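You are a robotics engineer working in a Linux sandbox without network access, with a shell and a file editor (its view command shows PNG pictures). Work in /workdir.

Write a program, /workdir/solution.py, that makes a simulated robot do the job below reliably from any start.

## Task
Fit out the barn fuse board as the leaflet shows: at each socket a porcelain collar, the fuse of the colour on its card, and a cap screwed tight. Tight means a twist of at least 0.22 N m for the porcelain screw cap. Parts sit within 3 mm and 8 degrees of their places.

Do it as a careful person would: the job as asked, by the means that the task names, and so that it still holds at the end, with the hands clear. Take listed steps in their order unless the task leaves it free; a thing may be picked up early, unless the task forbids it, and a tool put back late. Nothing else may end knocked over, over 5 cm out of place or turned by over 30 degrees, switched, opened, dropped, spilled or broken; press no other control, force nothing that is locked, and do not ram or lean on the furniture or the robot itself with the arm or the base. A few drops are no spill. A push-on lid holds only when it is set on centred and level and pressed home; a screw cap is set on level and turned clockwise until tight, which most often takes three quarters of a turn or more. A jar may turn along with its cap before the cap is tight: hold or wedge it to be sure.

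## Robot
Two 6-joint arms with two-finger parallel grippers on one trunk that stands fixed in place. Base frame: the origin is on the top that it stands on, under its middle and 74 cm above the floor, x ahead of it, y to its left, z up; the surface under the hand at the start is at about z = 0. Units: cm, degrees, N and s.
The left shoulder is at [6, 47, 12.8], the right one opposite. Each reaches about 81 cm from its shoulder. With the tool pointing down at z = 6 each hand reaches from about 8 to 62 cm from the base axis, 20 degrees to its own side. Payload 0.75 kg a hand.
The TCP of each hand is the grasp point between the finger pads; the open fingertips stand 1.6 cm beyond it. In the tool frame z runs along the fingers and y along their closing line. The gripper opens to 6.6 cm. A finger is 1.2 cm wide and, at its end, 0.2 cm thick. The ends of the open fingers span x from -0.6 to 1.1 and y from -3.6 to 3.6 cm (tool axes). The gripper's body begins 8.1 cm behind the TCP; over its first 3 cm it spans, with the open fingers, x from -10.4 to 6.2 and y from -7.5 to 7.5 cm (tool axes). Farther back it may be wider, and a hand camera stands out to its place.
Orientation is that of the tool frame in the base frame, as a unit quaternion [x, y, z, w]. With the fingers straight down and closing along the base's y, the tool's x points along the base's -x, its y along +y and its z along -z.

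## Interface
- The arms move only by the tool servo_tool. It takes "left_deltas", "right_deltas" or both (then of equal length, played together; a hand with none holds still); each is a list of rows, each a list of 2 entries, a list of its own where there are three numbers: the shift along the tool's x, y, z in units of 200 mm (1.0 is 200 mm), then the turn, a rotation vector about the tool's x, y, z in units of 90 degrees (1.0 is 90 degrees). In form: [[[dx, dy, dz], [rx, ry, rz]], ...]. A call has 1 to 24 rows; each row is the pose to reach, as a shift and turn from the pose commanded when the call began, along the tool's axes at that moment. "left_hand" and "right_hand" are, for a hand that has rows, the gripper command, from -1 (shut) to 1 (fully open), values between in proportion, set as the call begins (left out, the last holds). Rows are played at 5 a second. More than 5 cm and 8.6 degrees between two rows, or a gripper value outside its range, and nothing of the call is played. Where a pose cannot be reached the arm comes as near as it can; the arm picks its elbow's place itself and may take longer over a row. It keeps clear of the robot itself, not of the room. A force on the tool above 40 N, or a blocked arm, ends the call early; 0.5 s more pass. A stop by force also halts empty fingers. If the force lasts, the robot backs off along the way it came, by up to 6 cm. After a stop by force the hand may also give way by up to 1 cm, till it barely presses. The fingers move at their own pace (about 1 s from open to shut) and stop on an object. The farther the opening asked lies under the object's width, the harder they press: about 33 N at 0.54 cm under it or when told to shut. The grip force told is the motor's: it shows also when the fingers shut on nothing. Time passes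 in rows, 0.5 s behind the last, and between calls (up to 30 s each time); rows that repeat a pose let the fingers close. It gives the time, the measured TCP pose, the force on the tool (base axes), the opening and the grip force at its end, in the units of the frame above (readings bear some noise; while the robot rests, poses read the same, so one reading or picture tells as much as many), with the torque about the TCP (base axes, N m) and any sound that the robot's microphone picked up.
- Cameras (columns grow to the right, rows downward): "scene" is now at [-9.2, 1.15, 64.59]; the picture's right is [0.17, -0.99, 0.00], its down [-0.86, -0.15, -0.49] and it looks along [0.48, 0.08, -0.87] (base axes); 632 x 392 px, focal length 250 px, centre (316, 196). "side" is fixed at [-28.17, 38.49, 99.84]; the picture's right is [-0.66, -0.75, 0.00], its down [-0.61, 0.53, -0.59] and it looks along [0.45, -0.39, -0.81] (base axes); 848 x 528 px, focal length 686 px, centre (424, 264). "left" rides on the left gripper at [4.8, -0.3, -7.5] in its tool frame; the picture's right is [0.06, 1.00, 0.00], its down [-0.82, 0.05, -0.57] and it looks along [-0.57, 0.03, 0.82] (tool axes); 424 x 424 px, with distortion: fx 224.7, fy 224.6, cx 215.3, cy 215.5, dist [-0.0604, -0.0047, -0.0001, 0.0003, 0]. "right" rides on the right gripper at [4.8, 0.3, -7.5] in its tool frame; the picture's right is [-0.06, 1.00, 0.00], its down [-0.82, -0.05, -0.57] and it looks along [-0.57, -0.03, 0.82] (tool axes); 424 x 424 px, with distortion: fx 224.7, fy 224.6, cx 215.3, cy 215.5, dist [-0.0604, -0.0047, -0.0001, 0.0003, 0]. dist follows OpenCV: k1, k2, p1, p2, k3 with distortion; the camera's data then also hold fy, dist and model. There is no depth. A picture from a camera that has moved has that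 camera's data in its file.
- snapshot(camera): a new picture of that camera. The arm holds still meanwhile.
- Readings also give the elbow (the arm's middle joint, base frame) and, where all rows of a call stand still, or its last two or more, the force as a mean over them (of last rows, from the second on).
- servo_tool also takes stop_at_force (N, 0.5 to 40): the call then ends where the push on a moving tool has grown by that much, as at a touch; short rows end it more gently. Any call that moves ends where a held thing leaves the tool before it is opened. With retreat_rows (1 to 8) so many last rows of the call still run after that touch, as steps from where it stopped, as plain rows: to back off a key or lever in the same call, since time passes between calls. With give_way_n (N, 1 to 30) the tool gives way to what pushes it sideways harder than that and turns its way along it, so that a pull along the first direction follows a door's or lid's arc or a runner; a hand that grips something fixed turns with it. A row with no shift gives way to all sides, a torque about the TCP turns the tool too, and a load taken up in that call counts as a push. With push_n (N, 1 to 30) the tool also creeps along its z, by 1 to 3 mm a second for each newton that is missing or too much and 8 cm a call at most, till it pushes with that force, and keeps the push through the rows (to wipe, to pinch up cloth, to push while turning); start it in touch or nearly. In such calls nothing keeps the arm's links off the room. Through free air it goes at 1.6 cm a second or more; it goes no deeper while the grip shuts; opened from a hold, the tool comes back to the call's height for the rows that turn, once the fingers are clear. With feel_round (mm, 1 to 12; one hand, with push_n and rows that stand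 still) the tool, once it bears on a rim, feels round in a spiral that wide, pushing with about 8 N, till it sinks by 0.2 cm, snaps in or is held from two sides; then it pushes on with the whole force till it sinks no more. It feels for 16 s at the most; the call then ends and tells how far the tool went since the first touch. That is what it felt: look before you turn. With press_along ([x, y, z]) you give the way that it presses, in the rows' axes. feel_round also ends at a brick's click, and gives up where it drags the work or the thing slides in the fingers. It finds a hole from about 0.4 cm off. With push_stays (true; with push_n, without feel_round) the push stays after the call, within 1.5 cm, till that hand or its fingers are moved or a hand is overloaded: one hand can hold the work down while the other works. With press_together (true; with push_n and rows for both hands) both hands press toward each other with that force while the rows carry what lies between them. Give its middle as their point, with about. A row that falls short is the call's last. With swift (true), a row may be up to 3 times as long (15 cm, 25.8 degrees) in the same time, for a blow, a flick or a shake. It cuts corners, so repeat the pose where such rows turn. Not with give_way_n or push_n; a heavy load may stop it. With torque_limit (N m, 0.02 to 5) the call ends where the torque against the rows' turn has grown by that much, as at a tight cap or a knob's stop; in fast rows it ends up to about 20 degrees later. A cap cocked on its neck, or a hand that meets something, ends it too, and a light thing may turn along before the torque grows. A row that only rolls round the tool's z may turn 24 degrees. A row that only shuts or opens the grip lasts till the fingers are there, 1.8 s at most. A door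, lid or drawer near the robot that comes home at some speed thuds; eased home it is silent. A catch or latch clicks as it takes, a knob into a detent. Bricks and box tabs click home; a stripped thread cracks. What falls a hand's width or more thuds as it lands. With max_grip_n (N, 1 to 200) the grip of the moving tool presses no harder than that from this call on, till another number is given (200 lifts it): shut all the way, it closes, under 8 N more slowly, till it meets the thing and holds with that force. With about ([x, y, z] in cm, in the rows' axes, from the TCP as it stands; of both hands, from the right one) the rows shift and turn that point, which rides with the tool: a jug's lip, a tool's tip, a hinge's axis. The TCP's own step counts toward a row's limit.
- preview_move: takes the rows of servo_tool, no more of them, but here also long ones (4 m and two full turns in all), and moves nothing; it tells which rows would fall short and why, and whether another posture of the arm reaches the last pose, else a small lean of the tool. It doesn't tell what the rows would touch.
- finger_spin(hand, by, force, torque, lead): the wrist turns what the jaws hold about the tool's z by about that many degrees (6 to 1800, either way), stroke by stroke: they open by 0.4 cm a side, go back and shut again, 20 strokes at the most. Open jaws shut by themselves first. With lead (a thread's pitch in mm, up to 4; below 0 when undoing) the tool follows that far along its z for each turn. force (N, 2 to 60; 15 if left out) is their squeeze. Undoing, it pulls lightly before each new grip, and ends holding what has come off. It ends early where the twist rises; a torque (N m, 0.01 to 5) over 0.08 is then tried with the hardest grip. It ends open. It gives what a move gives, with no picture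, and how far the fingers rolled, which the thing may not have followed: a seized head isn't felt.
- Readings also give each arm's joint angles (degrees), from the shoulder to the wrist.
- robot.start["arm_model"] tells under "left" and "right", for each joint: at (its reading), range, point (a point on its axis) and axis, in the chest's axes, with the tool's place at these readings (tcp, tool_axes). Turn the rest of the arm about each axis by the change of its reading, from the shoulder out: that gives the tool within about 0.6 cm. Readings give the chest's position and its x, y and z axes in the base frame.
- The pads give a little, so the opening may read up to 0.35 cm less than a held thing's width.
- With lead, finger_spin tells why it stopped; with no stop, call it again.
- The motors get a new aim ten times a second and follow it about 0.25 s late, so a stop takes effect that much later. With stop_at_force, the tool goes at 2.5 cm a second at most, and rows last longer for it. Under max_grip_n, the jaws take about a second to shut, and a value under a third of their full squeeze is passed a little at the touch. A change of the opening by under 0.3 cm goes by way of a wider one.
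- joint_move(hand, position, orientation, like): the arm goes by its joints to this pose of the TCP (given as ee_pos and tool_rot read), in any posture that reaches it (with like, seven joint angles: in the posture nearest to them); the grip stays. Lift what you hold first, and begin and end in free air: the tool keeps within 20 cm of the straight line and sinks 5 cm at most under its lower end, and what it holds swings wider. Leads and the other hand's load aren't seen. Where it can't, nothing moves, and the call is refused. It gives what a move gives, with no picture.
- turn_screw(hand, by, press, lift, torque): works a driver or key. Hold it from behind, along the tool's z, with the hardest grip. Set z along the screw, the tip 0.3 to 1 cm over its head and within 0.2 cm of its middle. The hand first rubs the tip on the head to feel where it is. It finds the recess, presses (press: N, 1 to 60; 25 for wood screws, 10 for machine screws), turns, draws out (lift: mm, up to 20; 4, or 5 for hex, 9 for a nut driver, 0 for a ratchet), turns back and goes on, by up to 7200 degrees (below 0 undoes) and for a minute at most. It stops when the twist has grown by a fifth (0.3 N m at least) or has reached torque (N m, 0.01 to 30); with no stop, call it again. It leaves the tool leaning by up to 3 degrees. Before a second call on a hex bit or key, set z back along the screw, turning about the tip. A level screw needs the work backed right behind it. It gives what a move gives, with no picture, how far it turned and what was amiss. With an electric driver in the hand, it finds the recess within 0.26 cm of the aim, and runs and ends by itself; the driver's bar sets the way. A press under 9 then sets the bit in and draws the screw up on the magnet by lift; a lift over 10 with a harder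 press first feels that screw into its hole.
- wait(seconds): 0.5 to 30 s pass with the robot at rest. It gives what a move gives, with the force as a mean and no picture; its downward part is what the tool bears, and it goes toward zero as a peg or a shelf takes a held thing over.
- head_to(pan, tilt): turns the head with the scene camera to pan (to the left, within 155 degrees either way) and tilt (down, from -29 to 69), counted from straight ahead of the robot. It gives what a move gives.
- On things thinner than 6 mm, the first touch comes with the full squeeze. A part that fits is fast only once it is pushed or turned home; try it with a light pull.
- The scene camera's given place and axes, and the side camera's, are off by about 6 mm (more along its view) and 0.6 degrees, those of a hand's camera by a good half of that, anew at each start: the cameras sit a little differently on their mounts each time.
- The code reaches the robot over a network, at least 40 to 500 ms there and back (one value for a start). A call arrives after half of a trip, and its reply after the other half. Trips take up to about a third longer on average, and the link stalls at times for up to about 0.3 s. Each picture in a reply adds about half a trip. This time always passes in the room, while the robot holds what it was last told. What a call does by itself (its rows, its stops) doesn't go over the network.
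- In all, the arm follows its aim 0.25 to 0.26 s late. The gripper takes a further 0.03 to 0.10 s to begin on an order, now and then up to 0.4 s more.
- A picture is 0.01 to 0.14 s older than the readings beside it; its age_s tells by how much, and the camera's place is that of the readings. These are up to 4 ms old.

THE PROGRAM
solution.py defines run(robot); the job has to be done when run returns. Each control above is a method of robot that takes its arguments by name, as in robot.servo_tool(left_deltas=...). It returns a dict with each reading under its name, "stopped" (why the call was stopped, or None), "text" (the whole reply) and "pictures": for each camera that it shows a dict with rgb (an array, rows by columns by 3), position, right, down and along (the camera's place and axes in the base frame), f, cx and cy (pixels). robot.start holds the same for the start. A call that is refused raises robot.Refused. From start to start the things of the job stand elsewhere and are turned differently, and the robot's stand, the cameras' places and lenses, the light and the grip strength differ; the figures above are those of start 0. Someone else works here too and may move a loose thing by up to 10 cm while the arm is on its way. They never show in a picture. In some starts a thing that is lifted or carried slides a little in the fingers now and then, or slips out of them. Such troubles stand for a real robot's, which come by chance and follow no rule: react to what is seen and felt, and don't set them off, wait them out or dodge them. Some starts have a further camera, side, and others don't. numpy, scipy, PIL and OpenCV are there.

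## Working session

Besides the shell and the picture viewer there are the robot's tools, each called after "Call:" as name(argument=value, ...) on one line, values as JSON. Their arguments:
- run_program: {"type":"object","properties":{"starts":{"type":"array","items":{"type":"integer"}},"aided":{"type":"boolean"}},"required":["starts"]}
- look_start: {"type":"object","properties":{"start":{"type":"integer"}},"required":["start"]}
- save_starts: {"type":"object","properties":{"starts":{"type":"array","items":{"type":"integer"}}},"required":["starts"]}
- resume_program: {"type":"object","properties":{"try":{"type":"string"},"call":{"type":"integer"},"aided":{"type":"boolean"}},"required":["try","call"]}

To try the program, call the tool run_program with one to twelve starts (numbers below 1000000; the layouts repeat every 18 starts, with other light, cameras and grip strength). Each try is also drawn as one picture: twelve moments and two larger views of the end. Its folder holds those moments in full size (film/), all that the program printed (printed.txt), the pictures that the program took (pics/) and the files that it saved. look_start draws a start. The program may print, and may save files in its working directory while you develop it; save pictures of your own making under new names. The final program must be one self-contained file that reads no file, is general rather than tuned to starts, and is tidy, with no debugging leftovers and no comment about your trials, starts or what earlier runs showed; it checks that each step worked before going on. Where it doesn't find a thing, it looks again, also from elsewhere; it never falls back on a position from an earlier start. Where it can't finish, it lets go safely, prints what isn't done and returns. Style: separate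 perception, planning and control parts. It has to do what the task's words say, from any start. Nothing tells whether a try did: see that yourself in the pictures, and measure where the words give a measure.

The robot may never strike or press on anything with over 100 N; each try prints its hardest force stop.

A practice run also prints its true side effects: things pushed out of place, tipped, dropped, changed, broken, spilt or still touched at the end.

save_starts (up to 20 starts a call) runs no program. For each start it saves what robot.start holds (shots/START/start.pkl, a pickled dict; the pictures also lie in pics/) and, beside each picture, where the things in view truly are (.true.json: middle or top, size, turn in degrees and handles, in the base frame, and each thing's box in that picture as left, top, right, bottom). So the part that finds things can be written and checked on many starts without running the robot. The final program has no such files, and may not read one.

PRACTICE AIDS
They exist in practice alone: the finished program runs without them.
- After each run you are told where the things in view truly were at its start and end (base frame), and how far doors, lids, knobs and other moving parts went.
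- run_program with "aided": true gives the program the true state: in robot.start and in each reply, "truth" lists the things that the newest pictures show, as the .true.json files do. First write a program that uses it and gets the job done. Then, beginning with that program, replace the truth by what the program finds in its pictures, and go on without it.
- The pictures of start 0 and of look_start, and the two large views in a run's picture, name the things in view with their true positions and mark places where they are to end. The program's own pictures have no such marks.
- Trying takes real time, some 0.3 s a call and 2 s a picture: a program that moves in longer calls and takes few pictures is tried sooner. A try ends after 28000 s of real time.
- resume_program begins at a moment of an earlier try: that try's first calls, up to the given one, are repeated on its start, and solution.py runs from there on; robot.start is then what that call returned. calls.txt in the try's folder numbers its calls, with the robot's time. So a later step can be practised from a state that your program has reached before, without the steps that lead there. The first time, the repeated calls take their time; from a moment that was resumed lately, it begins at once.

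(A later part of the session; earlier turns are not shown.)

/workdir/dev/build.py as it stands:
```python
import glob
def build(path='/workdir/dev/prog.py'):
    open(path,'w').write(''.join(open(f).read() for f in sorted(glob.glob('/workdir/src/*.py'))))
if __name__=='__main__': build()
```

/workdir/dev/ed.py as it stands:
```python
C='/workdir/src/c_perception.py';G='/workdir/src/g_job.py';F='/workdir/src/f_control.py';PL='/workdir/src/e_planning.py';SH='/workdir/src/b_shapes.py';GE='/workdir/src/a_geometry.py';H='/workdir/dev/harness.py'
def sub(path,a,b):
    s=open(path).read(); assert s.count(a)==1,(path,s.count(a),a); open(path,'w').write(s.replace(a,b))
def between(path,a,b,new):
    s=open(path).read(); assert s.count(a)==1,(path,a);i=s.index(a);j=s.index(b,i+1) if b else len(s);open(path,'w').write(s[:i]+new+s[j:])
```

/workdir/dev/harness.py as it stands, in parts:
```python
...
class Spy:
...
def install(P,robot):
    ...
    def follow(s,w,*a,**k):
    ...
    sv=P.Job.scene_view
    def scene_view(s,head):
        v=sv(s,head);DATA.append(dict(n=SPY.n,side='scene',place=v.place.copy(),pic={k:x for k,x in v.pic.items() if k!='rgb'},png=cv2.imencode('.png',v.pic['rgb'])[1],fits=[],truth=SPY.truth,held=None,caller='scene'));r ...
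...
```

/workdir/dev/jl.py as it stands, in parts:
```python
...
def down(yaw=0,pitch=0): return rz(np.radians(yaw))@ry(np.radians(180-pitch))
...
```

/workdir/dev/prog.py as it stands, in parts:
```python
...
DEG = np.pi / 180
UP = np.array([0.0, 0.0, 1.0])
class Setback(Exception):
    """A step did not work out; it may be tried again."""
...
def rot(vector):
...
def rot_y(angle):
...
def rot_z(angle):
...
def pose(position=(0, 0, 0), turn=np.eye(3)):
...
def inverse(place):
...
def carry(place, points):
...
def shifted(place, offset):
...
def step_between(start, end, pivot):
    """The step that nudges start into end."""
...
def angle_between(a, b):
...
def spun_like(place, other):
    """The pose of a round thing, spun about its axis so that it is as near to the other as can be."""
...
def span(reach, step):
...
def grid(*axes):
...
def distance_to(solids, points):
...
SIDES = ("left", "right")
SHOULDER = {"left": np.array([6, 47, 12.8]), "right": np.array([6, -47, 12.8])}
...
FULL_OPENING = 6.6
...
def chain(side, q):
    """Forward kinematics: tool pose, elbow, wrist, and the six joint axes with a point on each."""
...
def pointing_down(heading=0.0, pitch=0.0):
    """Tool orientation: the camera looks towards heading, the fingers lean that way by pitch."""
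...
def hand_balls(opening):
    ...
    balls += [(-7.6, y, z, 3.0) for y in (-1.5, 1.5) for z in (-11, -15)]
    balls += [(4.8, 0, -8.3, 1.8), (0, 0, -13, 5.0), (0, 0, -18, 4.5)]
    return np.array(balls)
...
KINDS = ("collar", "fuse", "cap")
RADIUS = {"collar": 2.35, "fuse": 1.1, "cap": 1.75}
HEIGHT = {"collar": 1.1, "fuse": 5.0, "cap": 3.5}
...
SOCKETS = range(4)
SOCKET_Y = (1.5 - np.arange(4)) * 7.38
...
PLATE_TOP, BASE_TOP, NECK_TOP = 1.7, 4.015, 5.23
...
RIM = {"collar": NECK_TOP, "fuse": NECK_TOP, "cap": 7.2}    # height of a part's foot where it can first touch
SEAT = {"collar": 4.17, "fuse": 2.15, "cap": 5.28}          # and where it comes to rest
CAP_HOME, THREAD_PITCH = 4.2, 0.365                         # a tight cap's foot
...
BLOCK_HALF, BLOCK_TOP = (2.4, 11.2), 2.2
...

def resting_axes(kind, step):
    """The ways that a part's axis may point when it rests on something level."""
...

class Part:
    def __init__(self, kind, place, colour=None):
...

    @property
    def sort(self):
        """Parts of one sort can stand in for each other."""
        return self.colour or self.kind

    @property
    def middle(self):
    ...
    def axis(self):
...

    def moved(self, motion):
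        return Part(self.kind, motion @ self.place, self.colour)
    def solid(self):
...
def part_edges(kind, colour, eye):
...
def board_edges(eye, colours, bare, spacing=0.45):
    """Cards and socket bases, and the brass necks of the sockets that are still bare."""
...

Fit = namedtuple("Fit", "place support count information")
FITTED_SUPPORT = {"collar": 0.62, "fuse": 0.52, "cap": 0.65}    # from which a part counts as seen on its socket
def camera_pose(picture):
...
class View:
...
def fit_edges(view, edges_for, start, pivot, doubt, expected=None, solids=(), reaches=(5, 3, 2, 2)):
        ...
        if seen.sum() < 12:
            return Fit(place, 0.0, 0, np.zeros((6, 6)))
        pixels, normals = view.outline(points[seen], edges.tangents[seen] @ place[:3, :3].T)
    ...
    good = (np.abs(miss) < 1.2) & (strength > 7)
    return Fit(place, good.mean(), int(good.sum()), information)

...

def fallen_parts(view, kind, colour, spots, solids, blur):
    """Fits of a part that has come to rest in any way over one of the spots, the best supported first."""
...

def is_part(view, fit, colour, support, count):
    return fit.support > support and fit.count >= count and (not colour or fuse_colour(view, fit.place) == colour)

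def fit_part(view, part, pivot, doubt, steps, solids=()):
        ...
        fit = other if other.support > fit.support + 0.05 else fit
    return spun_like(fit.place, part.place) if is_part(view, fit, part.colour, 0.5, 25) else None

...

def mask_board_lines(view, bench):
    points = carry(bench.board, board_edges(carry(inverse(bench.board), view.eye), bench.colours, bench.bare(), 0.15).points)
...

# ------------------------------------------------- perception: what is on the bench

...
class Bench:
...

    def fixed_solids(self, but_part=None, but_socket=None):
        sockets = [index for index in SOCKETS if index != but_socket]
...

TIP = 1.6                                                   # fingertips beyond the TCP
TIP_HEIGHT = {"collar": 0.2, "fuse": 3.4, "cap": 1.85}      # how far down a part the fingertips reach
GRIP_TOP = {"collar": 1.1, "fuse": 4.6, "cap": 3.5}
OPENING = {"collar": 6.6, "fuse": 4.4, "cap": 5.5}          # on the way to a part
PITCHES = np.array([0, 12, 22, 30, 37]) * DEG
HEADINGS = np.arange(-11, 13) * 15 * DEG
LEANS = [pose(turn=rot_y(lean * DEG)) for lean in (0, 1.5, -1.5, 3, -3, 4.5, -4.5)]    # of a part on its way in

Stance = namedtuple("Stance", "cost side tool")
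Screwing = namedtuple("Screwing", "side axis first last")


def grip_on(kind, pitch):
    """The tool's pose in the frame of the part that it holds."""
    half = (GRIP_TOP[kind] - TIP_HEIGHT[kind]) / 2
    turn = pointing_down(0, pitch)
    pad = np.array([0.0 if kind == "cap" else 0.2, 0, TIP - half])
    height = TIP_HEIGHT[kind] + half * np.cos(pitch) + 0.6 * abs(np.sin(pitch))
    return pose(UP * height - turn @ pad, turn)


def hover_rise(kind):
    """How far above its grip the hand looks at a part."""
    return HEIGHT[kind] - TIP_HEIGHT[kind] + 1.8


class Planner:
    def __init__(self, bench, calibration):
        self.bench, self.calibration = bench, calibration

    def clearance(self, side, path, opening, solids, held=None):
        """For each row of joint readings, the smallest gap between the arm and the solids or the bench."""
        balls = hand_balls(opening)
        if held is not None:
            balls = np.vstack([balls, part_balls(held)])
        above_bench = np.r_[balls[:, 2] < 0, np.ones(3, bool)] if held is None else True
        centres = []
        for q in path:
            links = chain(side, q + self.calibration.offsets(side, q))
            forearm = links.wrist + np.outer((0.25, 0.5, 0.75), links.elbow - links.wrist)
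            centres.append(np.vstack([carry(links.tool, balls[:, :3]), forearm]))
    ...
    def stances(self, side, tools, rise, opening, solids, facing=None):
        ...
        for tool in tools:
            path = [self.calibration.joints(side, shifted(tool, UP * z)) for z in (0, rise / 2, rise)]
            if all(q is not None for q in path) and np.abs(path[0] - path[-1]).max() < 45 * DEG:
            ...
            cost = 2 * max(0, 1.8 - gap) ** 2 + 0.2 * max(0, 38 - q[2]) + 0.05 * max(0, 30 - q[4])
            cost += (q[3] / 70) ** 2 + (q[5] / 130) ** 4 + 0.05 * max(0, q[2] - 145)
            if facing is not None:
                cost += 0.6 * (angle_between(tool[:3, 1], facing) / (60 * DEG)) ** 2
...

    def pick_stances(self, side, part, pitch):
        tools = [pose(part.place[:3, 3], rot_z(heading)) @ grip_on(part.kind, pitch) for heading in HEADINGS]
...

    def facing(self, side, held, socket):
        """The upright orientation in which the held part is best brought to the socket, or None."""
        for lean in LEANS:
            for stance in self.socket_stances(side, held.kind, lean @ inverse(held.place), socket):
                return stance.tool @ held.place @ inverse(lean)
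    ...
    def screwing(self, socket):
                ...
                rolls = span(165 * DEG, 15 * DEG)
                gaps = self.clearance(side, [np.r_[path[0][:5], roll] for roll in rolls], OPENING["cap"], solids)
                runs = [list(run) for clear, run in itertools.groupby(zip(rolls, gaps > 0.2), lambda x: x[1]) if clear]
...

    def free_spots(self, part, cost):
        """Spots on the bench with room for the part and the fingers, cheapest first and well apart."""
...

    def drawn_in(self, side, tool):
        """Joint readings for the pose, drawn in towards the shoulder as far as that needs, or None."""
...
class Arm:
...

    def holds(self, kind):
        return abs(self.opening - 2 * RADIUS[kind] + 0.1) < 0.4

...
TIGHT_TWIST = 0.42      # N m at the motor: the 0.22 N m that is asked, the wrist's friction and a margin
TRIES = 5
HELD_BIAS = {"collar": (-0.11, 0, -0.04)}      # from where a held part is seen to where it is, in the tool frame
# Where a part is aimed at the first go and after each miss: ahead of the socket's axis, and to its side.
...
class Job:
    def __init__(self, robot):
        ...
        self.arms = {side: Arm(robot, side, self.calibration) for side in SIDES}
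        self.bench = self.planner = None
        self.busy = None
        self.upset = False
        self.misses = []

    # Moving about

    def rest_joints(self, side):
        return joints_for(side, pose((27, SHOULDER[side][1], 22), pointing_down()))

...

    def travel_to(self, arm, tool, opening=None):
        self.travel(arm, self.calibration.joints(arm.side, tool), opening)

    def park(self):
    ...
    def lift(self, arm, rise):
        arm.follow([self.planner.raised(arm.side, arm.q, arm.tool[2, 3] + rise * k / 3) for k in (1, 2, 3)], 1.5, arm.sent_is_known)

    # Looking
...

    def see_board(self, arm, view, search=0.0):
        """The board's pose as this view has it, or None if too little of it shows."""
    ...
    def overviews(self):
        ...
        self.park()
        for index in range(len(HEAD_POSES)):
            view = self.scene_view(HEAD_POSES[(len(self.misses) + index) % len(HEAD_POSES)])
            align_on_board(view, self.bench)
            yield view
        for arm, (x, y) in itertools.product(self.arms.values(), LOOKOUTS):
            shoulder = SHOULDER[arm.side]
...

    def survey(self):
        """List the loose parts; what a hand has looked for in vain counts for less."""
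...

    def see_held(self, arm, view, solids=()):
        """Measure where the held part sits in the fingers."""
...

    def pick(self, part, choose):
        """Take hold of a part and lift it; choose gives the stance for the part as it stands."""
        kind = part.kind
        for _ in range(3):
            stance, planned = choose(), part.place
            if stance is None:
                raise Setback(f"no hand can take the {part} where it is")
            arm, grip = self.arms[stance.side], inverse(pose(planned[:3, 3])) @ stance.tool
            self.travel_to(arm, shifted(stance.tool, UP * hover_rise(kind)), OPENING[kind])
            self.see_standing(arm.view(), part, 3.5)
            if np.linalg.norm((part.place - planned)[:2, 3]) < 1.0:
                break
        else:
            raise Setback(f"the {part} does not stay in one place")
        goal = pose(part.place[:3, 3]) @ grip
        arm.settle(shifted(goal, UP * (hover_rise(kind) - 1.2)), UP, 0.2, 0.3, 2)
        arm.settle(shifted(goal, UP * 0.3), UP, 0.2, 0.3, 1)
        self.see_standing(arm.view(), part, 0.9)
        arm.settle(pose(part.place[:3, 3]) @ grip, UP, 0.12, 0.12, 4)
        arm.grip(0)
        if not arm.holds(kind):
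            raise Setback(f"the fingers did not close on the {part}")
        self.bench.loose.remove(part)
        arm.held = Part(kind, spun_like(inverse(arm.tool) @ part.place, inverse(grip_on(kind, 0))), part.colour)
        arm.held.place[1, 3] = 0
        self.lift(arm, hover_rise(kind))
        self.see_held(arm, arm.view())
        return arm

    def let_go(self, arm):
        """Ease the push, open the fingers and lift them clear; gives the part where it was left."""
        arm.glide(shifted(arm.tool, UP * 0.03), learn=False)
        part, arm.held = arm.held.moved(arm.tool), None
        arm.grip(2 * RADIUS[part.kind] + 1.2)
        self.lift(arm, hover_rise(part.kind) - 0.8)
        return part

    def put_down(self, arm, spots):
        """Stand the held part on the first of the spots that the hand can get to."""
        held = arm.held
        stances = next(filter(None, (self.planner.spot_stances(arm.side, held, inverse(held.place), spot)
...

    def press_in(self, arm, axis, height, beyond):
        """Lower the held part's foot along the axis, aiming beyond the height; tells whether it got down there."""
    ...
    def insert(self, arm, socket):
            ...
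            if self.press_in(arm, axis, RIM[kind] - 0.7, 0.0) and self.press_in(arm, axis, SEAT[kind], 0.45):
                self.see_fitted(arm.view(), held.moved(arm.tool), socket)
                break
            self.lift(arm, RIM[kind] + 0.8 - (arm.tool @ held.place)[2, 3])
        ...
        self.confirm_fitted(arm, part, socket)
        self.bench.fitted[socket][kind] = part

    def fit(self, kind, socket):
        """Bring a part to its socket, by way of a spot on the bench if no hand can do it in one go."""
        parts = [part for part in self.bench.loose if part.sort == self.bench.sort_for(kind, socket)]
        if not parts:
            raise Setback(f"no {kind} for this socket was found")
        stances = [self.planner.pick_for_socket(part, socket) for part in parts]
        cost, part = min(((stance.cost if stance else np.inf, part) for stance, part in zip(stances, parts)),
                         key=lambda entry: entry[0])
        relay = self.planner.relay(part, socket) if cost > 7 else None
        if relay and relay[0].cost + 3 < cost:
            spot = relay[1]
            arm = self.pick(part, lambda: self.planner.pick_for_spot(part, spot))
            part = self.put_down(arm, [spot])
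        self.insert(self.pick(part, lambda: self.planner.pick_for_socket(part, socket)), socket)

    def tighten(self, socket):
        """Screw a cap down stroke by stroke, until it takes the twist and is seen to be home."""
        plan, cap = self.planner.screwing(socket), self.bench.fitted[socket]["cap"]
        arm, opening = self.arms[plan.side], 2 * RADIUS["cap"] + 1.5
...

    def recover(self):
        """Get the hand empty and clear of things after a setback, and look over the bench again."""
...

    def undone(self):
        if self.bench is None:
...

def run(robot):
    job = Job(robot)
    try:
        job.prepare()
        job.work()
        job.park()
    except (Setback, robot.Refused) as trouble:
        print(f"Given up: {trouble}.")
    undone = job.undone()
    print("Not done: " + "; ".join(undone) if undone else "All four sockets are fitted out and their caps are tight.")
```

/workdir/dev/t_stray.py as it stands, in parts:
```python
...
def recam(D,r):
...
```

View /workdir/v/a.png

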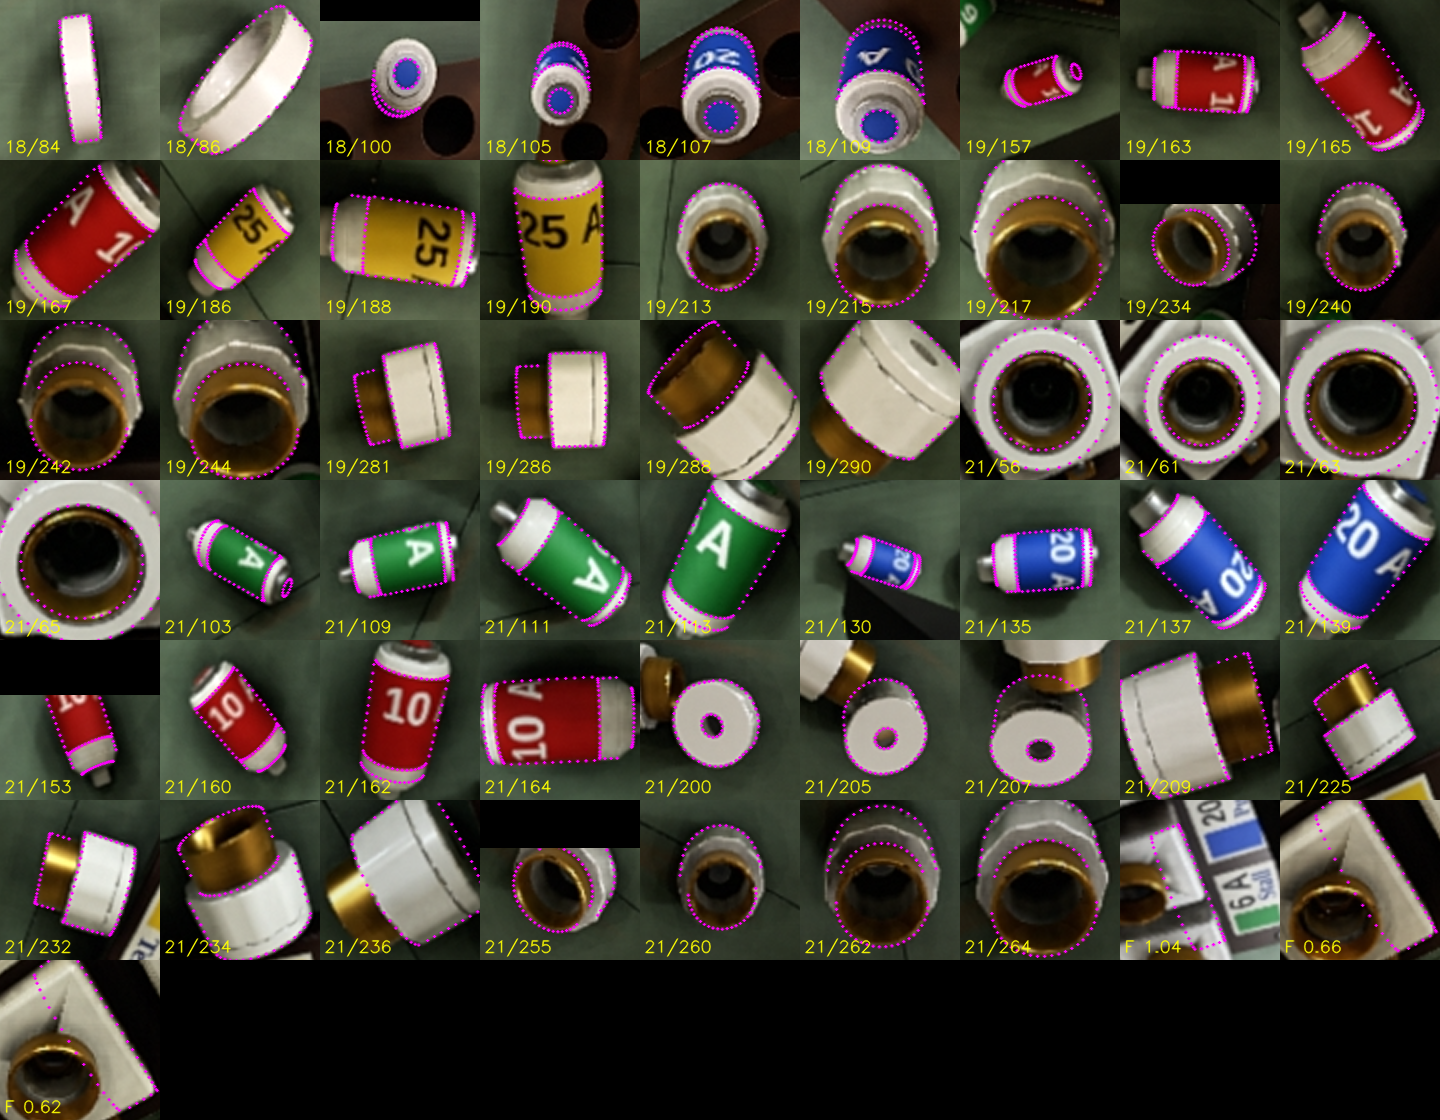

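```bash
cd /workdir/dev && cat > t_seat3.py <<'E'
from t_stray import *
def one(run):
    D,B=bench_of(run);out=[];state=[{} for _ in range(4)]
    for r in D['data']:
        if r['side']=='scene' or not r['truth']: continue
        for t in r['truth']:
            k=[k for k in NAME if NAME[k] in t['name']]
            if k and not r['held']:
                c=P.carry(P.inverse(B.board),np.array(t['centre']));s=int(np.abs(P.SOCKET_Y-c[1]).argmin())
                if np.hypot(c[0],c[1]-P.SOCKET_Y[s])<1.5 and c[2]<7.3: state[s][k[0]]=c[2]
        if r['held'] or r['caller'] not in('calibrate','pick','views_of'): continue
        r=recam(D,r);v=view(r)
        B.fitted=[{k:P.Part(k,B.socket(s,P.SEAT[k] if k!='cap' else state[s][k]-1.75)) for k in state[s]} for s in range(4)]
        for s in range(4):
            if not v.shows(P.carry(B.socket(s),P.grid((-1.5,1.5),(-1.5,1.5),[6]))).all(): continue
            n=len(state[s])
            for k,present in ((P.KINDS[n-1],True) if n else (None,0),(P.KINDS[n],False) if n<3 else (None,0)):
                if not k: continue
                col=B.colours[s] if k=='fuse' else None
                S=B.solids(but_part=B.fitted[s].get(k))
                hs=np.linspace(P.CAP_HOME,P.SEAT['cap'],5) if k=='cap' else [P.SEAT[k]]
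                fits=[P.fit_edges(v,lambda e:P.part_edges(k,col,e),B.socket(s,h),P.carry(B.socket(s),P.UP*(h+.8*P.HEIGHT[k])),P.doubt_of((.12,.12,.15),P.DEG),solids=S,reaches=(4,3,2,2)) for h in hs]
                f=max(fits,key=lambda f:f.support)
                out.append((k,col,present,np.linalg.norm(v.eye-B.socket(s,6)[:3,3]),f.support,f.count,col is None or P.fuse_colour(v,f.place)==col,run,r['n']))
    return out
if __name__=='__main__':
    cv2.setNumThreads(1)
    with Pool(2) as p: R=sum(p.map(one,[f'015_start{s}' for s in (26,27,28,29,30,31,32,33,35,36,37,38)]),[])
    for k in P.KINDS:
        for lo,hi in ((0,13),(13,18),(18,24),(24,35)):
            for pr in (True,False):
                X=[r for r in R if r[0]==k and r[2]==pr and lo<r[3]<=hi];ok=[r for r in X if r[4]>P.FITTED_SUPPORT[k] and r[5]>=22]
                if X: print(k,lo,hi,pr,f'{len(ok)}/{len(X)}','colourok',sum(r[6] for r in ok),np.percentile([r[4] for r in X],[0,10,50,90,100]),[(r[1],round(float(r[4]),2),r[5],r[7][-2:],r[8]) for r in ok][:4] if not pr else '')
E
time OMP_NUM_THREADS=1 python t_seat3.py
```

```text
collar 0 13 True 48/49 colourok 48 [0.57 0.77 0.83 0.88 0.91] 
collar 0 13 False 0/26 colourok 0 [0.29 0.37 0.44 0.49 0.52] []
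collar 13 18 True 14/15 colourok 14 [0.54 0.66 0.76 0.86 0.88] 
collar 13 18 False 0/150 colourok 0 [0.16 0.29 0.42 0.53 0.58] []
collar 18 24 True 6/7 colourok 6 [0.57 0.6  0.75 0.78 0.79] 
collar 18 24 False 0/128 colourok 0 [0.14 0.27 0.35 0.45 0.52] []
collar 24 35 True 15/22 colourok 15 [0.56 0.58 0.74 0.88 1.  ] 
collar 24 35 False 0/30 colourok 0 [0.22 0.28 0.36 0.43 0.48] []
fuse 0 13 True 47/47 colourok 47 [0.7  0.75 0.81 0.88 0.93] 
fuse 0 13 False 0/49 colourok 0 [0.   0.05 0.12 0.2  0.28] []
fuse 13 18 True 38/38 colourok 36 [0.71 0.77 0.86 0.9  0.96] 
fuse 13 18 False 0/15 colourok 0 [0.02 0.06 0.09 0.17 0.2 ] []
fuse 18 24 True 8/8 colourok 8 [0.7  0.78 0.85 0.92 0.97] 
fuse 18 24 False 0/7 colourok 0 [0.18 0.19 0.21 0.29 0.3 ] []
fuse 24 35 True 36/36 colourok 30 [0.73 0.78 0.9  1.   1.  ] 
fuse 24 35 False 0/22 colourok 0 [0.06 0.13 0.3  0.45 0.47] []
cap 0 13 True 11/11 colourok 11 [0.96 0.97 0.98 1.   1.  ] 
cap 0 13 False 0/47 colourok 0 [0.22 0.26 0.41 0.49 0.55] []
cap 13 18 True 128/128 colourok 128 [0.86 0.92 0.98 1.   1.  ] 
cap 13 18 False 0/38 colourok 0 [0.22 0.26 0.31 0.41 0.48] []
cap 18 24 True 21/21 colourok 21 [0.8  0.86 0.92 0.97 0.99] 
cap 18 24 False 0/8 colourok 0 [0.25 0.3  0.39 0.47 0.49] []
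cap 24 35 True 16/17 colourok 16 [0.59 0.76 0.85 0.97 0.99] 
cap 24 35 False 0/36 colourok 0 [0.29 0.31 0.43 0.55 0.63] []
real	1m0.538s
user	1m53.208s
sys	0m1.795s
```

```bash
cd /workdir && (python dev/stats.py 013; python dev/stats.py 015) | grep -o '[a-z]\{3\}[0-9]*:[0-9]*[TF]*[yn]*' | sed 's/[0-9]*:[0-9]*/ /' | sort | uniq -c | sort -rn; grep -h "PICK_FOR_SOCKET" runs/015_*/log.txt | awk '{print $NF}' | sort | uniq -c
```

```text
     79 fus TTyy
     79 cap TTyy
     46 col TTyy
     25 col Tyy
      4 col FTyy
      3 can 
      2 col FTny
      1 fus TTny
      1 col TTnn
      1 col FTTyy
      1 col FFTyy
      1 cap TTny
    245 0)
     79 12)
     72 22)
     43 30)
      7 37)
```

```bash
cd /workdir/dev && cat > p4.py <<'E'
from ed import *
# ---- shapes
between(SH,"def resting_axes(","class Part:",'''def resting_poses(kind, spot, step):
    """The poses in which a part can rest on the bench over a spot: upright, lying every way, and a cap upside down."""
    ways = [(HEIGHT[kind] / 2, np.eye(3))]
    ways += [(RADIUS[kind], rot_z(heading) @ rot_y(90 * DEG)) for heading in np.arange(step / 2, 2 * np.pi, step)]
    ways += [(HEIGHT[kind] / 2, rot_y(np.pi))] * (kind == "cap")
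    return [pose((*spot, height), turn) @ pose(-UP * HEIGHT[kind] / 2) for height, turn in ways]


''')
sub(SH,'''    def moved(self, motion):''','''    @property
    def width(self):
        """Its size along y; in a tool's frame, the width between the fingers."""
        return HEIGHT[self.kind] if abs(self.axis[1]) > 0.7 else 2 * RADIUS[self.kind]

    def moved(self, motion):''')
sub(SH,"[(4.8, 0, -8.3, 1.8), (0, 0, -13, 5.0)","[(4.8, 0, -8.3, 1.8), (-9.2, 0, -9.3, 1.3), (0, 0, -13, 5.0)")
# ---- perception
between(C,"def fallen_parts(","def is_part(",'''def fallen_parts(view, kind, colour, spots, solids):
    """Fits of a part that has come to rest in any way over one of the spots, on the bench or on a solid."""
    floors = np.zeros(len(spots))
    for level in (PLATE_TOP, BLOCK_TOP, BASE_TOP, CAP_HOME + HEIGHT["cap"]):
        floors[distance_to(solids, np.c_[spots, np.full(len(spots), level - 0.1)]) < 0] = level
    ways = [Part(kind, place) for place in resting_poses(kind, (0, 0), 20 * DEG)]
    middles = np.concatenate([np.c_[spots, floors] + way.middle for way in ways])
    axes = np.repeat([way.axis for way in ways], len(spots), 0)
    free = view.shows(middles) & (distance_to(solids, middles) > 0.3)
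    for _, flat in likely_parts(view, kind, colour, middles[free], axes[free], solids, 1.5, 8):
        leaning = fit_edges(view, lambda eye: part_edges(kind, colour, eye), flat.place, Part(kind, flat.place).middle,
                            doubt_of((1, 1, 0.5), 12 * DEG), solids=solids, reaches=(7, 5, 3, 2, 2))
        yield leaning if leaning.share > max(0.75, flat.share + 0.15) else flat


''')
sub(C,'''def is_part(view, fit, colour, support, count):
    return fit.support > support and fit.count >= count and (not colour or fuse_colour(view, fit.place) == colour)''',
'''def is_part(view, fit, colour, support):
    return fit.support > support and fit.count >= 25 and (not colour or fuse_colour(view, fit.place) == colour)''')
sub(C,"is_part(view, fit, part.colour, 0.5, 25)","is_part(view, fit, part.colour, 0.5)")
sub(C,'''Fit = namedtuple("Fit", "place support count information")''','''# Of a fit's edge points, count lie on an edge of the picture: support of those that show, and share of them all.
Fit = namedtuple("Fit", "place count support share information")''')
sub(C,"return Fit(place, 0.0, 0, np.zeros((6, 6)))","return Fit(place, 0, 0.0, 0.0, np.zeros((6, 6)))")
sub(C,"return Fit(place, good.mean(), int(good.sum()), information)","return Fit(place, good.sum(), good.mean(), good.sum() / len(seen), information)")
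between(C,"def mask_board_lines(","# ------------------------------------------------- perception: what is",'''def mask_lines(view, points):
    for pixel, distance in zip(view.project(points), np.linalg.norm(points - view.eye, axis=1)):
        cv2.circle(view.clear, np.rint(pixel).astype(int).tolist(), int(1 + 0.2 * view.focal[0] / distance), 0, -1)


''')
sub(C,'''    def fixed_solids(self''','''    def lacks(self, sort):
        """Whether fewer loose parts of this sort are known than are still wanted."""
        return sum(part.sort == sort for part in self.loose) < self.wanted()[sort]

    def fixed_solids(self''')
s=open(C).read()+'''

def find_standing(view, bench, part, reach):
    """The pose of a part that stands within reach of where it was thought to, or None."""
    spots, solids = part.place[:2, 3] + grid(*[span(reach, 0.18)] * 2), bench.solids(but_part=part)
    spots = spots[distance_to(solids, np.c_[spots, np.full(len(spots), 0.5)]) > 0]
    fits = [fit for _, fit in standing_parts(view, part.kind, part.colour, spots, solids, 2.0, 3)]
    return next((fit.place for fit in fits if is_part(view, fit, part.colour, 0.55)), None)


def find_stray(view, bench, part, reach, share):
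    """The pose of a part that rests in any way within reach of where it was thought to be, or None.

    At least that share of its outline must be seen, apart from the lines of the board and of the fitted parts.
    """
    solids = bench.solids(but_part=part)
    for socket in SOCKETS:
        if part.kind not in bench.fitted[socket] and np.linalg.norm(bench.socket(socket)[:2, 3] - part.middle[:2]) < reach:
            place = fit_on_socket(view, part, bench.socket(socket), [SEAT[part.kind]], solids)
            if place is not None:
                return place
    eye = carry(inverse(bench.board), view.eye)
    mask_lines(view, carry(bench.board, board_edges(eye, bench.colours, bench.bare(), 0.15).points))
    for other in itertools.chain(*(parts.values() for parts in bench.fitted)):
        eye = carry(inverse(other.place), view.eye)
        mask_lines(view, carry(other.place, part_edges(other.kind, other.colour, eye).points))
    spots = part.middle[:2] + grid(*[span(reach, 0.45)] * 2)
    for other in bench.loose:
        if other is not part:
            spots = spots[np.linalg.norm(spots - other.middle[:2], axis=1) > RADIUS[other.kind] + 0.9]
    fits = sorted(fallen_parts(view, part.kind, part.colour, spots, solids), key=lambda fit: -fit.share)
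    return next((fit.place for fit in fits if fit.share > share and is_part(view, fit, part.colour, 0.6)), None)
'''
open(C,'w').write(s)
# ---- planning
between(PL,"TIP = 1.6","class Planner:",'''TIP = 1.6                                                   # fingertips beyond the TCP
TIP_HEIGHT = {"collar": 0.2, "fuse": 3.4, "cap": 1.85}      # how far down an upright part the fingertips reach
GRIP_TOP = {"collar": 1.1, "fuse": 4.6, "cap": 3.5}
GRIP_MIDDLE = {"collar": 0.55, "fuse": 2.6, "cap": 2.15}
PITCHES = np.array([0, 12, 22, 30, 37]) * DEG               # of the fingers from a part's axis, to set it on a socket
RIGHTING_PITCHES = np.array([52, 60, 90, -128, 180]) * DEG  # and to stand a fallen part up again
HEADINGS = np.arange(-11, 13) * 15 * DEG
LEANS = [pose(turn=rot_y(lean * DEG)) for lean in (0, 1.5, -1.5, 3, -3, 4.5, -4.5)]    # of a part on its way in
RELAY_COST = 3.0                                            # of setting a part down on the way

Stance = namedtuple("Stance", "cost side tool")
Screwing = namedtuple("Screwing", "side axis first last")
NO_STANCE = Stance(np.inf, None, None)


def grip_on(kind, pitch):
    """The tool's pose in the frame of the part that it holds."""
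    half = (GRIP_TOP[kind] - TIP_HEIGHT[kind]) / 2
    turn = pointing_down(0, pitch)
    if abs(pitch) > 65 * DEG:
        return pose(UP * GRIP_MIDDLE[kind] - turn @ (0.3, 0, TIP - half), turn)
    height = TIP_HEIGHT[kind] + half * np.cos(pitch) + 0.6 * abs(np.sin(pitch))
    return pose(UP * height - turn @ (0.0 if kind == "cap" else 0.2, 0, TIP - half), turn)


def socket_grips(kind):
    return [grip_on(kind, pitch) for pitch in PITCHES]


def relay_grips(part):
    """The grips in which a part may be carried to another spot; for a fallen one also steep ones, and one by its ends."""
    if part.stands:
        return socket_grips(part.kind)
    by_ends = pose(UP * HEIGHT[part.kind] / 2, rot((90 * DEG, 0, 0))) @ pose((-0.3, 0, -1.0))
    return [grip_on(part.kind, pitch) for pitch in (*PITCHES, *RIGHTING_PITCHES)] + [by_ends]


def hover_rise(kind, axis=UP):
    """How far above its grip the hand looks at a part."""
    return HEIGHT[kind] - TIP_HEIGHT[kind] + 1.8 if axis[2] > 0.95 else 4.6


def opening_for(kind, grip):
    """The fingers' opening on their way to a grip."""
    return min(FULL_OPENING, Part(kind, inverse(grip)).width + 2.1)


def lean_cost(tool):
    return (angle_between(tool[:3, 2], -UP) / (22.6 * DEG)) ** 2


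def cheapest(stances):
    return stances[0] if stances else NO_STANCE


''')
sub(PL,'''        self.bench, self.calibration = bench, calibration
''','''        self.bench, self.calibration = bench, calibration
        self.shunned = []       # tool poses that have led to a setback
''')
sub(PL,"for z in (0, rise / 2, rise)]","for z in (0.2, rise / 2, rise)]")
sub(PL,'''0.05 * max(0, q[2] - 145)
''','''0.05 * max(0, q[2] - 145) + lean_cost(tool)
            cost += 3 * sum(np.linalg.norm((tool - other)[:2, 3]) < 2.5 and np.linalg.norm((tool - other)[:3, :3]) < 0.5
                            for other in self.shunned)
''')
between(PL,"    def pick_stances(","    def facing(",'''    def resting_stances(self, side, grip, part, place):
        """Stances in which the hand has the part in this grip while it rests at the place."""
        steepest = np.arctan2(-place[2, 1], -place[2, 0]) - np.arctan2(grip[1, 2], grip[0, 2])
        tools = [place @ pose(turn=rot_z(steepest + heading)) @ grip for heading in HEADINGS]
        tools = [tool for tool in tools if tool[2, 2] < -0.4 and abs(tool[2, 1]) < 0.2]
        return self.stances(side, tools, hover_rise(part.kind, place[:3, 2]), opening_for(part.kind, grip),
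                            self.bench.solids(but_part=part))

    def socket_stances(self, side, grip, part, socket):
        kind, seat = part.kind, self.bench.socket(socket, SEAT[part.kind])
        tools = [seat @ pose(turn=rot_z(heading)) @ grip for heading in HEADINGS]
        rise = max(RIM[kind] - SEAT[kind] + 1.2, hover_rise(kind) - 0.8)
        return self.stances(side, tools, rise, 2 * RADIUS[kind] + 1.2, self.bench.solids(part, socket), seat[:3, 1])

    def best_pick(self, part, grips, onward, goal):
        """The cheapest way to pick the part in a grip in which onward gives a stance at the goal as well."""
        best = NO_STANCE
        for grip, side in itertools.product(grips, SIDES):
            if not part.stands or 2 * lean_cost(grip) < best.cost:
                pick = cheapest(self.resting_stances(side, grip, part, part.place))
                cost = pick.cost + cheapest(onward(side, grip, part, goal)).cost if pick.cost < best.cost else np.inf
                best = pick._replace(cost=cost) if cost < best.cost else best
        return best

    def pick_for_socket(self, part, socket):
        return self.best_pick(part, socket_grips(part.kind), self.socket_stances, socket)

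    def pick_for_place(self, part, place):
        return self.best_pick(part, relay_grips(part), self.resting_stances, place)

''')
sub(PL,"self.socket_stances(side, held.kind, lean @ inverse(held.place), socket)","self.socket_stances(side, lean @ inverse(held.place), held, socket)")
sub(PL,'''for roll in rolls], OPENING["cap"], solids)''','''for roll in rolls], 2 * RADIUS["cap"] + 2, solids)''')
between(PL,"    def free_spots(","    def drawn_in(",'''    def free_spots(self, part, cost, most):
        """Spots on the bench with room for the part and the fingers, cheapest first and well apart."""
        spots, found = grid(np.arange(6, 56, 1.5), span(40, 1.5)), []
        room = distance_to(self.bench.solids(but_part=part), np.c_[spots, np.ones(len(spots))])
        costs = np.where(room > 4.2, cost(spots) + 2 * np.maximum(0, 7 - room), np.inf)
        while len(found) < most and np.isfinite(costs.min()):
            found.append(spots[costs.argmin()])
            costs[np.linalg.norm(spots - found[-1], axis=1) < 4] = np.inf
        return found

    def places_near(self, part, point):
        """Free places for a part near a point, the upright ones first."""
        spots = self.free_spots(part, lambda spots: np.linalg.norm(spots - point[:2], axis=1), 25)
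        return list(itertools.chain(*zip(*(resting_poses(part.kind, spot, 45 * DEG) for spot in spots))))

    def relay_places(self, part):
        """Places that both hands get to; for a fallen part also ones in easy reach of one hand, and lying too."""
        def ranges(spots):
            return np.array([np.linalg.norm(spots - SHOULDER[side][:2], axis=1) for side in SIDES])

        def effort(spots):
            return np.abs(ranges(spots).min(0) - 36) + 0.3 * np.linalg.norm(spots - part.middle[:2], axis=1)

        shared = self.free_spots(part, lambda spots: ranges(spots).max(0), 4)
        if part.stands:
            return [pose((*spot, 0)) for spot in shared]
        return [place for spot in shared + self.free_spots(part, effort, 3)
                for place in resting_poses(part.kind, spot, 45 * DEG)]

    def way_to_socket(self, part, socket):
        """The cost of bringing the part to the socket, and where it is first set down (None if nowhere)."""
        direct = self.pick_for_socket(part, socket).cost
        places = self.relay_places(part) if direct > 7 else []
        if not places:
            return direct, None
        grips = list(itertools.product(relay_grips(part), SIDES))
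        holds = np.array([[cheapest(self.resting_stances(side, grip, part, place)).cost for grip, side in grips]
                          for place in [part.place, *places]])
        ends = [cheapest(self.socket_stances(side, grip, part, socket)).cost
                for grip, side in itertools.product(socket_grips(part.kind), SIDES)]
        moves = (holds[:, None] + holds).min(2) + RELAY_COST
        to_go = (holds[:, :len(ends)] + ends).min(1)
        for _ in range(3):
            to_go = np.minimum(to_go, (moves + to_go).min(1))
        by_way_of = (moves[0] + to_go)[1:]
        return (by_way_of.min(), places[by_way_of.argmin()]) if by_way_of.min() < direct else (direct, None)

    def lookout(self, side, point, turn, distance):
        """Joint readings at which the hand's camera has the point before the fingers at that range, or None."""
        eye = point - turn @ rot_y(-17 * DEG) @ UP * distance
        q = self.drawn_in(side, pose(eye - turn @ self.calibration.mounts[side][:3, 3], turn))
        return q if q is not None and self.clearance(side, [q], FULL_OPENING, self.bench.solids())[0] > 2.5 else None

''')
# ---- control
sub(F,'''    def holds(self, kind):
        return abs(self.opening - 2 * RADIUS[kind] + 0.1) < 0.4''','''    def holds(self, width):
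        return abs(self.opening - width + 0.1) < 0.4''')
E
python p4.py; grep -n "OPENING\b\|holds(" ../src/g_job.py
```

```text
66:            arm.glide(shifted(rest, UP * max(0, arm.tool[2, 3] - rest[2, 3])), 2.0, **arm.fingers(FULL_OPENING))
138:            if q is not None and self.planner.clearance(arm.side, [q], FULL_OPENING, self.bench.solids())[0] > 3:
139:                self.travel(arm, q, FULL_OPENING)
173:        if place is None or not arm.holds(held.kind):
219:            self.travel_to(arm, shifted(stance.tool, UP * hover_rise(kind)), OPENING[kind])
231:        if not arm.holds(kind):
336:            if not arm.holds("cap"):
382:            arm.grip(0 if arm.held else min(FULL_OPENING, arm.opening + 1.2))
383:            if arm.held and not arm.holds(arm.held.kind):
```

```bash
cd /workdir/dev && cat > p5.py <<'E'
from ed import *
sub(G,"TRIES = 5\n","TRIES = 7\n")
between(G,"        self.bench = self.planner = None","    # Moving about",'''        self.bench = self.planner = None
        self.prepared = False
        self.busy = None        # the arm that is away from its rest
        self.target = None      # the tool pose that it was last sent to
        self.at_hand = None     # the part that is being dealt with, where it was last known to be
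        self.misses = []        # parts that were not there when a hand came for them
        self.setbacks, self.upset = 0, False

''')
sub(G,'''    def travel_to(self, arm, tool, opening=None):
''','''    def travel_to(self, arm, tool, opening=None):
        self.target = tool
''')
sub(G,'''        arm.follow([self.planner.raised(arm.side, arm.q, arm.tool[2, 3] + rise * k / 3) for k in (1, 2, 3)], 1.5, arm.sent_is_known)
''','''        way = [self.planner.raised(arm.side, arm.q, arm.tool[2, 3] + rise * k / 3) for k in (1, 2, 3)]
        arm.follow(way, 1.5, learn=arm.sent_is_known)
''')
between(G,"    def scene_view(","    def see_board(",'''    def head_views(self):
        """Views from the head; after each setback they begin with another."""
        for index in range(len(HEAD_POSES)):
            pan, tilt = HEAD_POSES[(self.setbacks + index) % len(HEAD_POSES)]
            self.robot.head_to(pan=pan, tilt=tilt)
            picture = self.robot.snapshot(camera="scene")["pictures"]["scene"]
            yield View(picture, camera_pose(picture))

    def prepare(self):
        """Find the board and calibrate both arms on it."""
        for arm in self.arms.values():
            rest = chain(arm.side, self.rest_joints(arm.side)).tool
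            arm.anchor()
            arm.glide(shifted(rest, UP * max(0, arm.tool[2, 3] - rest[2, 3])), 2.0, **arm.fingers(FULL_OPENING))
        for view in self.head_views():
            if found := find_board(view):
                break
        else:
            raise Setback("the fuse board was not found")
        board, colours = found
        self.bench = Bench(board, colours, find_leaflet(view, board), find_block(view, board))
        self.planner = Planner(self.bench, self.calibration)
        self.calibration.expect_board(board)
        for arm in self.arms.values():
            self.calibrate(arm)
        self.bench.leaflet, self.bench.block = (None if place is None else self.bench.board @ inverse(board) @ place
                                                for place in (self.bench.leaflet, self.bench.block))
        self.prepared = True

    def calibrate(self, arm):
        own, seen = np.sign(SHOULDER[arm.side][1]), 0
        for along, heading, pitch, distance in CALIBRATION_VIEWS:
            q = self.planner.lookout(arm.side, carry(self.bench.board, (-2.5, own * along, 3)),
                                     pointing_down(own * heading * DEG, pitch * DEG), distance if seen else 23)
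            if q is None:
                continue
            self.travel(arm, q)
            picture = arm.picture()
            fingers = finger_fit(picture, self.calibration.mounts[arm.side], arm.opening)
            if fingers.support > 0.55:
                self.calibration.saw_fingers(arm.side, fingers)
            seen += self.see_board(arm, arm.view(picture), search=3.5 if seen < 4 else 1.5) is not None
        if seen < 3:
            raise Setback(f"the {arm.side} hand's camera did not find the board")

''')
between(G,"        for index in range(len(HEAD_POSES)):\n            view = self.scene_view(","        for arm, (x, y) in itertools","""        for view in self.head_views():
            align_on_board(view, self.bench)
            yield view
""")
between(G,"    def survey(self):","    def see_held(",'''    def survey(self, sure_of=None):
        """List the loose parts anew, but for the fallen ones and the one that is sure.

        What a hand has looked for in vain counts for less, and after two such looks for nothing.
        """
        kept = [part for part in self.bench.loose if part is sure_of or not part.stands]
        found = [(np.inf, part) for part in kept]
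        for view in self.overviews():
            for part in kept:
                mask_part(view, part)
            for sureness, part in find_loose_parts(view, self.bench):
                misses = sum(miss.sort == part.sort and np.linalg.norm(miss.middle - part.middle) < 2.5
                             for miss in self.misses)
                found.append((sureness * 0.6 ** misses * (misses < 2), part))
            self.bench.loose, complete = surest_parts(found, self.bench.wanted())
            if complete:
                return

    def close_views(self, point):
        """Spots on the bench, outward from the point, each with a view of it from a hand."""
        spots = point[:2] + grid(*[span(120, 15)] * 2)
        for spot in sorted(spots[spots[:, 0] > -8], key=lambda spot: np.linalg.norm(spot - point[:2])):
            offsets = {arm: spot - SHOULDER[side][:2] for side, arm in self.arms.items()}
            for arm in sorted(offsets, key=lambda arm: np.linalg.norm(offsets[arm]) - 15 * (arm is self.busy)):
                heading = np.arctan2(*offsets[arm][::-1]) + (0, 35, -35)[self.setbacks % 3] * DEG
                q = self.planner.lookout(arm.side, np.r_[spot, 1], pointing_down(heading, -8 * DEG), 22)
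                if q is not None:
                    self.travel(arm, q, FULL_OPENING)
                    yield spot, arm.view()
                    break

    def search(self, lost):
        """Look for a lost part, however it has fallen; if it is found, it is listed as loose and returned."""
        for spot, view in self.close_views(lost.middle):
            part = Part(lost.kind, pose((*spot, 0)), lost.colour)
            part.place = find_stray(view, self.bench, part, 16, 0.72)
            if part.place is not None:
                self.bench.loose.append(part)
                return part
        return None

    def see_loose(self, view, part, reach):
        """Bring a loose part's place up to date, within reach of where it was thought to be."""
        bench = self.bench
        place = find_standing(view, bench, part, reach) if part.stands else find_stray(view, bench, part, reach, 0.45)
        if place is None:
            self.misses.append(part)
            raise Setback(f"the {part} is not where it was")
        part.place = spun_like(place, part.place)

''')
sub(G,"if place is None or not arm.holds(held.kind):","if place is None or not arm.holds(held.width):")
between(G,"    def pick(self","    def press_in(",'''    def pick(self, part, choose):
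        """Take hold of a part and lift it; choose gives the stance for the part where it is."""
        self.at_hand = part
        for _ in range(3):
            stance, planned = choose(), part.place
            if stance is NO_STANCE:
                raise Setback(f"no hand can take the {part} where it is")
            arm, grip, rise = self.arms[stance.side], inverse(planned) @ stance.tool, hover_rise(part.kind, part.axis)
            self.travel_to(arm, shifted(stance.tool, UP * rise), opening_for(part.kind, grip))
            self.see_loose(arm.view(), part, 3.5)
            change = step_between(planned, part.place, part.middle)
            if np.linalg.norm(change[:3]) < 1.0 and np.linalg.norm(change[3:]) < 10 * DEG:
                break
        else:
            raise Setback(f"the {part} does not stay in one place")
        arm.settle(shifted(part.place @ grip, UP * (rise - 1.2)), UP, 0.2, 0.3, 2)
        arm.settle(shifted(part.place @ grip, UP * 0.3), UP, 0.2, 0.3, 1)
        if part.stands:
            self.see_loose(arm.view(), part, 0.9)
        arm.settle(part.place @ grip, UP, 0.12, 0.12, 4)
        arm.grip(0)
        held = part.moved(inverse(arm.tool))
        if not arm.holds(held.width):
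            raise Setback(f"the fingers did not close on the {part}")
        self.bench.loose.remove(part)
        arm.held = held.moved(pose((0, -held.middle[1], 0)))
        self.lift(arm, rise)
        self.see_held(arm, arm.view())
        return arm

    def let_go(self, arm):
        """Ease the push, open the fingers and lift them clear; gives the part where it was left."""
        arm.glide(shifted(arm.tool, UP * 0.03), learn=False)
        part, opening = arm.held.moved(arm.tool), min(FULL_OPENING, arm.held.width + 1.2)
        self.at_hand, arm.held = part, None
        arm.grip(opening)
        self.lift(arm, hover_rise(part.kind, part.axis) - 0.8)
        return part

    def put_down(self, arm, places):
        """Set the held part down at the first of the places that the hand can get to."""
        held = arm.held
        stances = next(filter(None, (self.planner.resting_stances(arm.side, inverse(held.place), held, place)
                                     for place in places)), None)
        if stances is None:
            raise Setback(f"there is no place to put the {held} down")
        place = stances[0].tool @ held.place
        self.travel_to(arm, shifted(stances[0].tool, UP * hover_rise(held.kind, place[:3, 2])))
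        with contextlib.suppress(Setback):
            self.see_held(arm, arm.view())
        for height in (0.6, 0.12):
            arm.settle(self.planner.tool_for(arm.side, held, shifted(place, UP * height)), held.place[:3, 3], 0.4, 0.1, 4)
        part = self.let_go(arm)
        self.bench.loose.append(part)
        return part

''')
sub(G,'''                self.see_fitted(arm.view(), held.moved(arm.tool), socket)
                break''','''                break''')
sub(G,'''        self.bench.fitted[socket][kind] = part
''','''        self.bench.fitted[socket][kind], self.at_hand = part, None
''')
between(G,"    def fit(self","    def tighten(",'''    def fit(self, kind, socket):
        """Bring a part to its socket, a fallen one first, by way of the bench if no hand can do it in one go."""
        planner, sort = self.planner, self.bench.sort_for(kind, socket)
        ways = [(*planner.way_to_socket(part, socket), part) for part in self.bench.loose if part.sort == sort]
        if not ways:
            self.at_hand = Part(kind, self.bench.board, sort if kind == "fuse" else None)
            raise Setback(f"no {self.at_hand} is in sight")
        _, place, part = min(ways, key=lambda way: way[0] + 100 * way[2].stands)
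        for _ in range(5):
            if place is None:
                break
            arm = self.pick(part, lambda: planner.pick_for_place(part, place))
            part = self.put_down(arm, [place])
            self.see_loose(arm.view(), part, 1.5)
            _, place = planner.way_to_socket(part, socket)
        self.insert(self.pick(part, lambda: planner.pick_for_socket(part, socket)), socket)

''')
sub(G,'''            if not arm.holds("cap"):
''','''            if not arm.holds(2 * RADIUS["cap"]):
                if cap.place[2, 3] > SEAT["cap"] - 0.2 and not seen:
                    self.at_hand = self.bench.fitted[socket].pop("cap")
''')
between(G,"    def recover(self):","    def undone(",'''    def free_hand(self):
        """Get the busy hand empty and up out of the way."""
        arm = self.busy
        if arm is None:
            return
        arm.grip(0 if arm.held else min(FULL_OPENING, arm.opening + 1.2))
        if arm.held and not arm.holds(arm.held.width):
            self.at_hand, self.target, arm.held = arm.held.moved(arm.tool), None, None
        if self.target is not None:
            self.planner.shunned.append(self.target)
        self.lift(arm, max(1.0, 13 - arm.tool[2, 3]))
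        if arm.held:
            self.put_down(arm, self.planner.places_near(arm.held, arm.tool[:3, 3]))

    def recover(self):
        """After a setback: free the hand, find the part that was at hand again and look over the bench."""
        self.free_hand()
        lost, bench = self.at_hand, self.bench
        bench.loose = [part for part in bench.loose if part is not lost]
        found = self.search(lost) if lost and bench.lacks(lost.sort) else None
        self.at_hand = self.target = None
        self.survey(found)

    def attempt(self, step, *arguments):
        """Try a step until it works, or too often."""
        for _ in range(TRIES):
            try:
                if self.upset and self.prepared:
                    self.recover()
                self.upset = False
                step(*arguments)
                break
            except (Setback, self.robot.Refused) as trouble:
                print(f"Setback: {trouble}.")
                self.setbacks, self.upset = self.setbacks + 1, True
        if self.planner:
            self.planner.shunned.clear()

    def complete(self, kind, socket):
        if kind not in self.bench.fitted[socket]:
            self.fit(kind, socket)
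        if kind == "cap":
            self.tighten(socket)

    def work(self):
        """All collars, then all fuses, then all caps; each time from the socket farthest from where they stand."""
        bench = self.bench
        for index, kind in enumerate(KINDS):
            self.attempt(self.survey)
            supply = np.mean([part.place[1, 3] for part in bench.loose if part.kind == kind] or [0])
            for socket in sorted(SOCKETS, key=lambda socket: -abs(bench.socket(socket)[1, 3] - supply)):
                if len(bench.fitted[socket]) == index:
                    self.attempt(self.complete, kind, socket)

''')
between(G,"def run(robot):","    undone = job.undone()",'''def run(robot):
    job = Job(robot)
    job.attempt(job.prepare)
    if job.prepared:
        job.work()
    job.attempt(job.park)
''')
E
python p5.py && python build.py && python -c "import prog" && grep -n "scene_view\|see_standing\|recover\|survey\|put_down" harness.py | cut -c1-150
```

```text
63:    for n in ('fit','pick','insert','tighten','recover','survey'): wrap(P.Job,n)
68:    wrap(P.Job,'put_down',lambda s,a,r:(r.place[:3,3],))
69:    wrap(P.Job,'survey',lambda s,a,r:([(p.sort[:3],*p.place[:2,3].round().astype(int).tolist()) for p in s.bench.loose],))
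80:    sv=P.Job.scene_view
81:    def scene_view(s,head):
83:    P.Job.scene_view=scene_view
```

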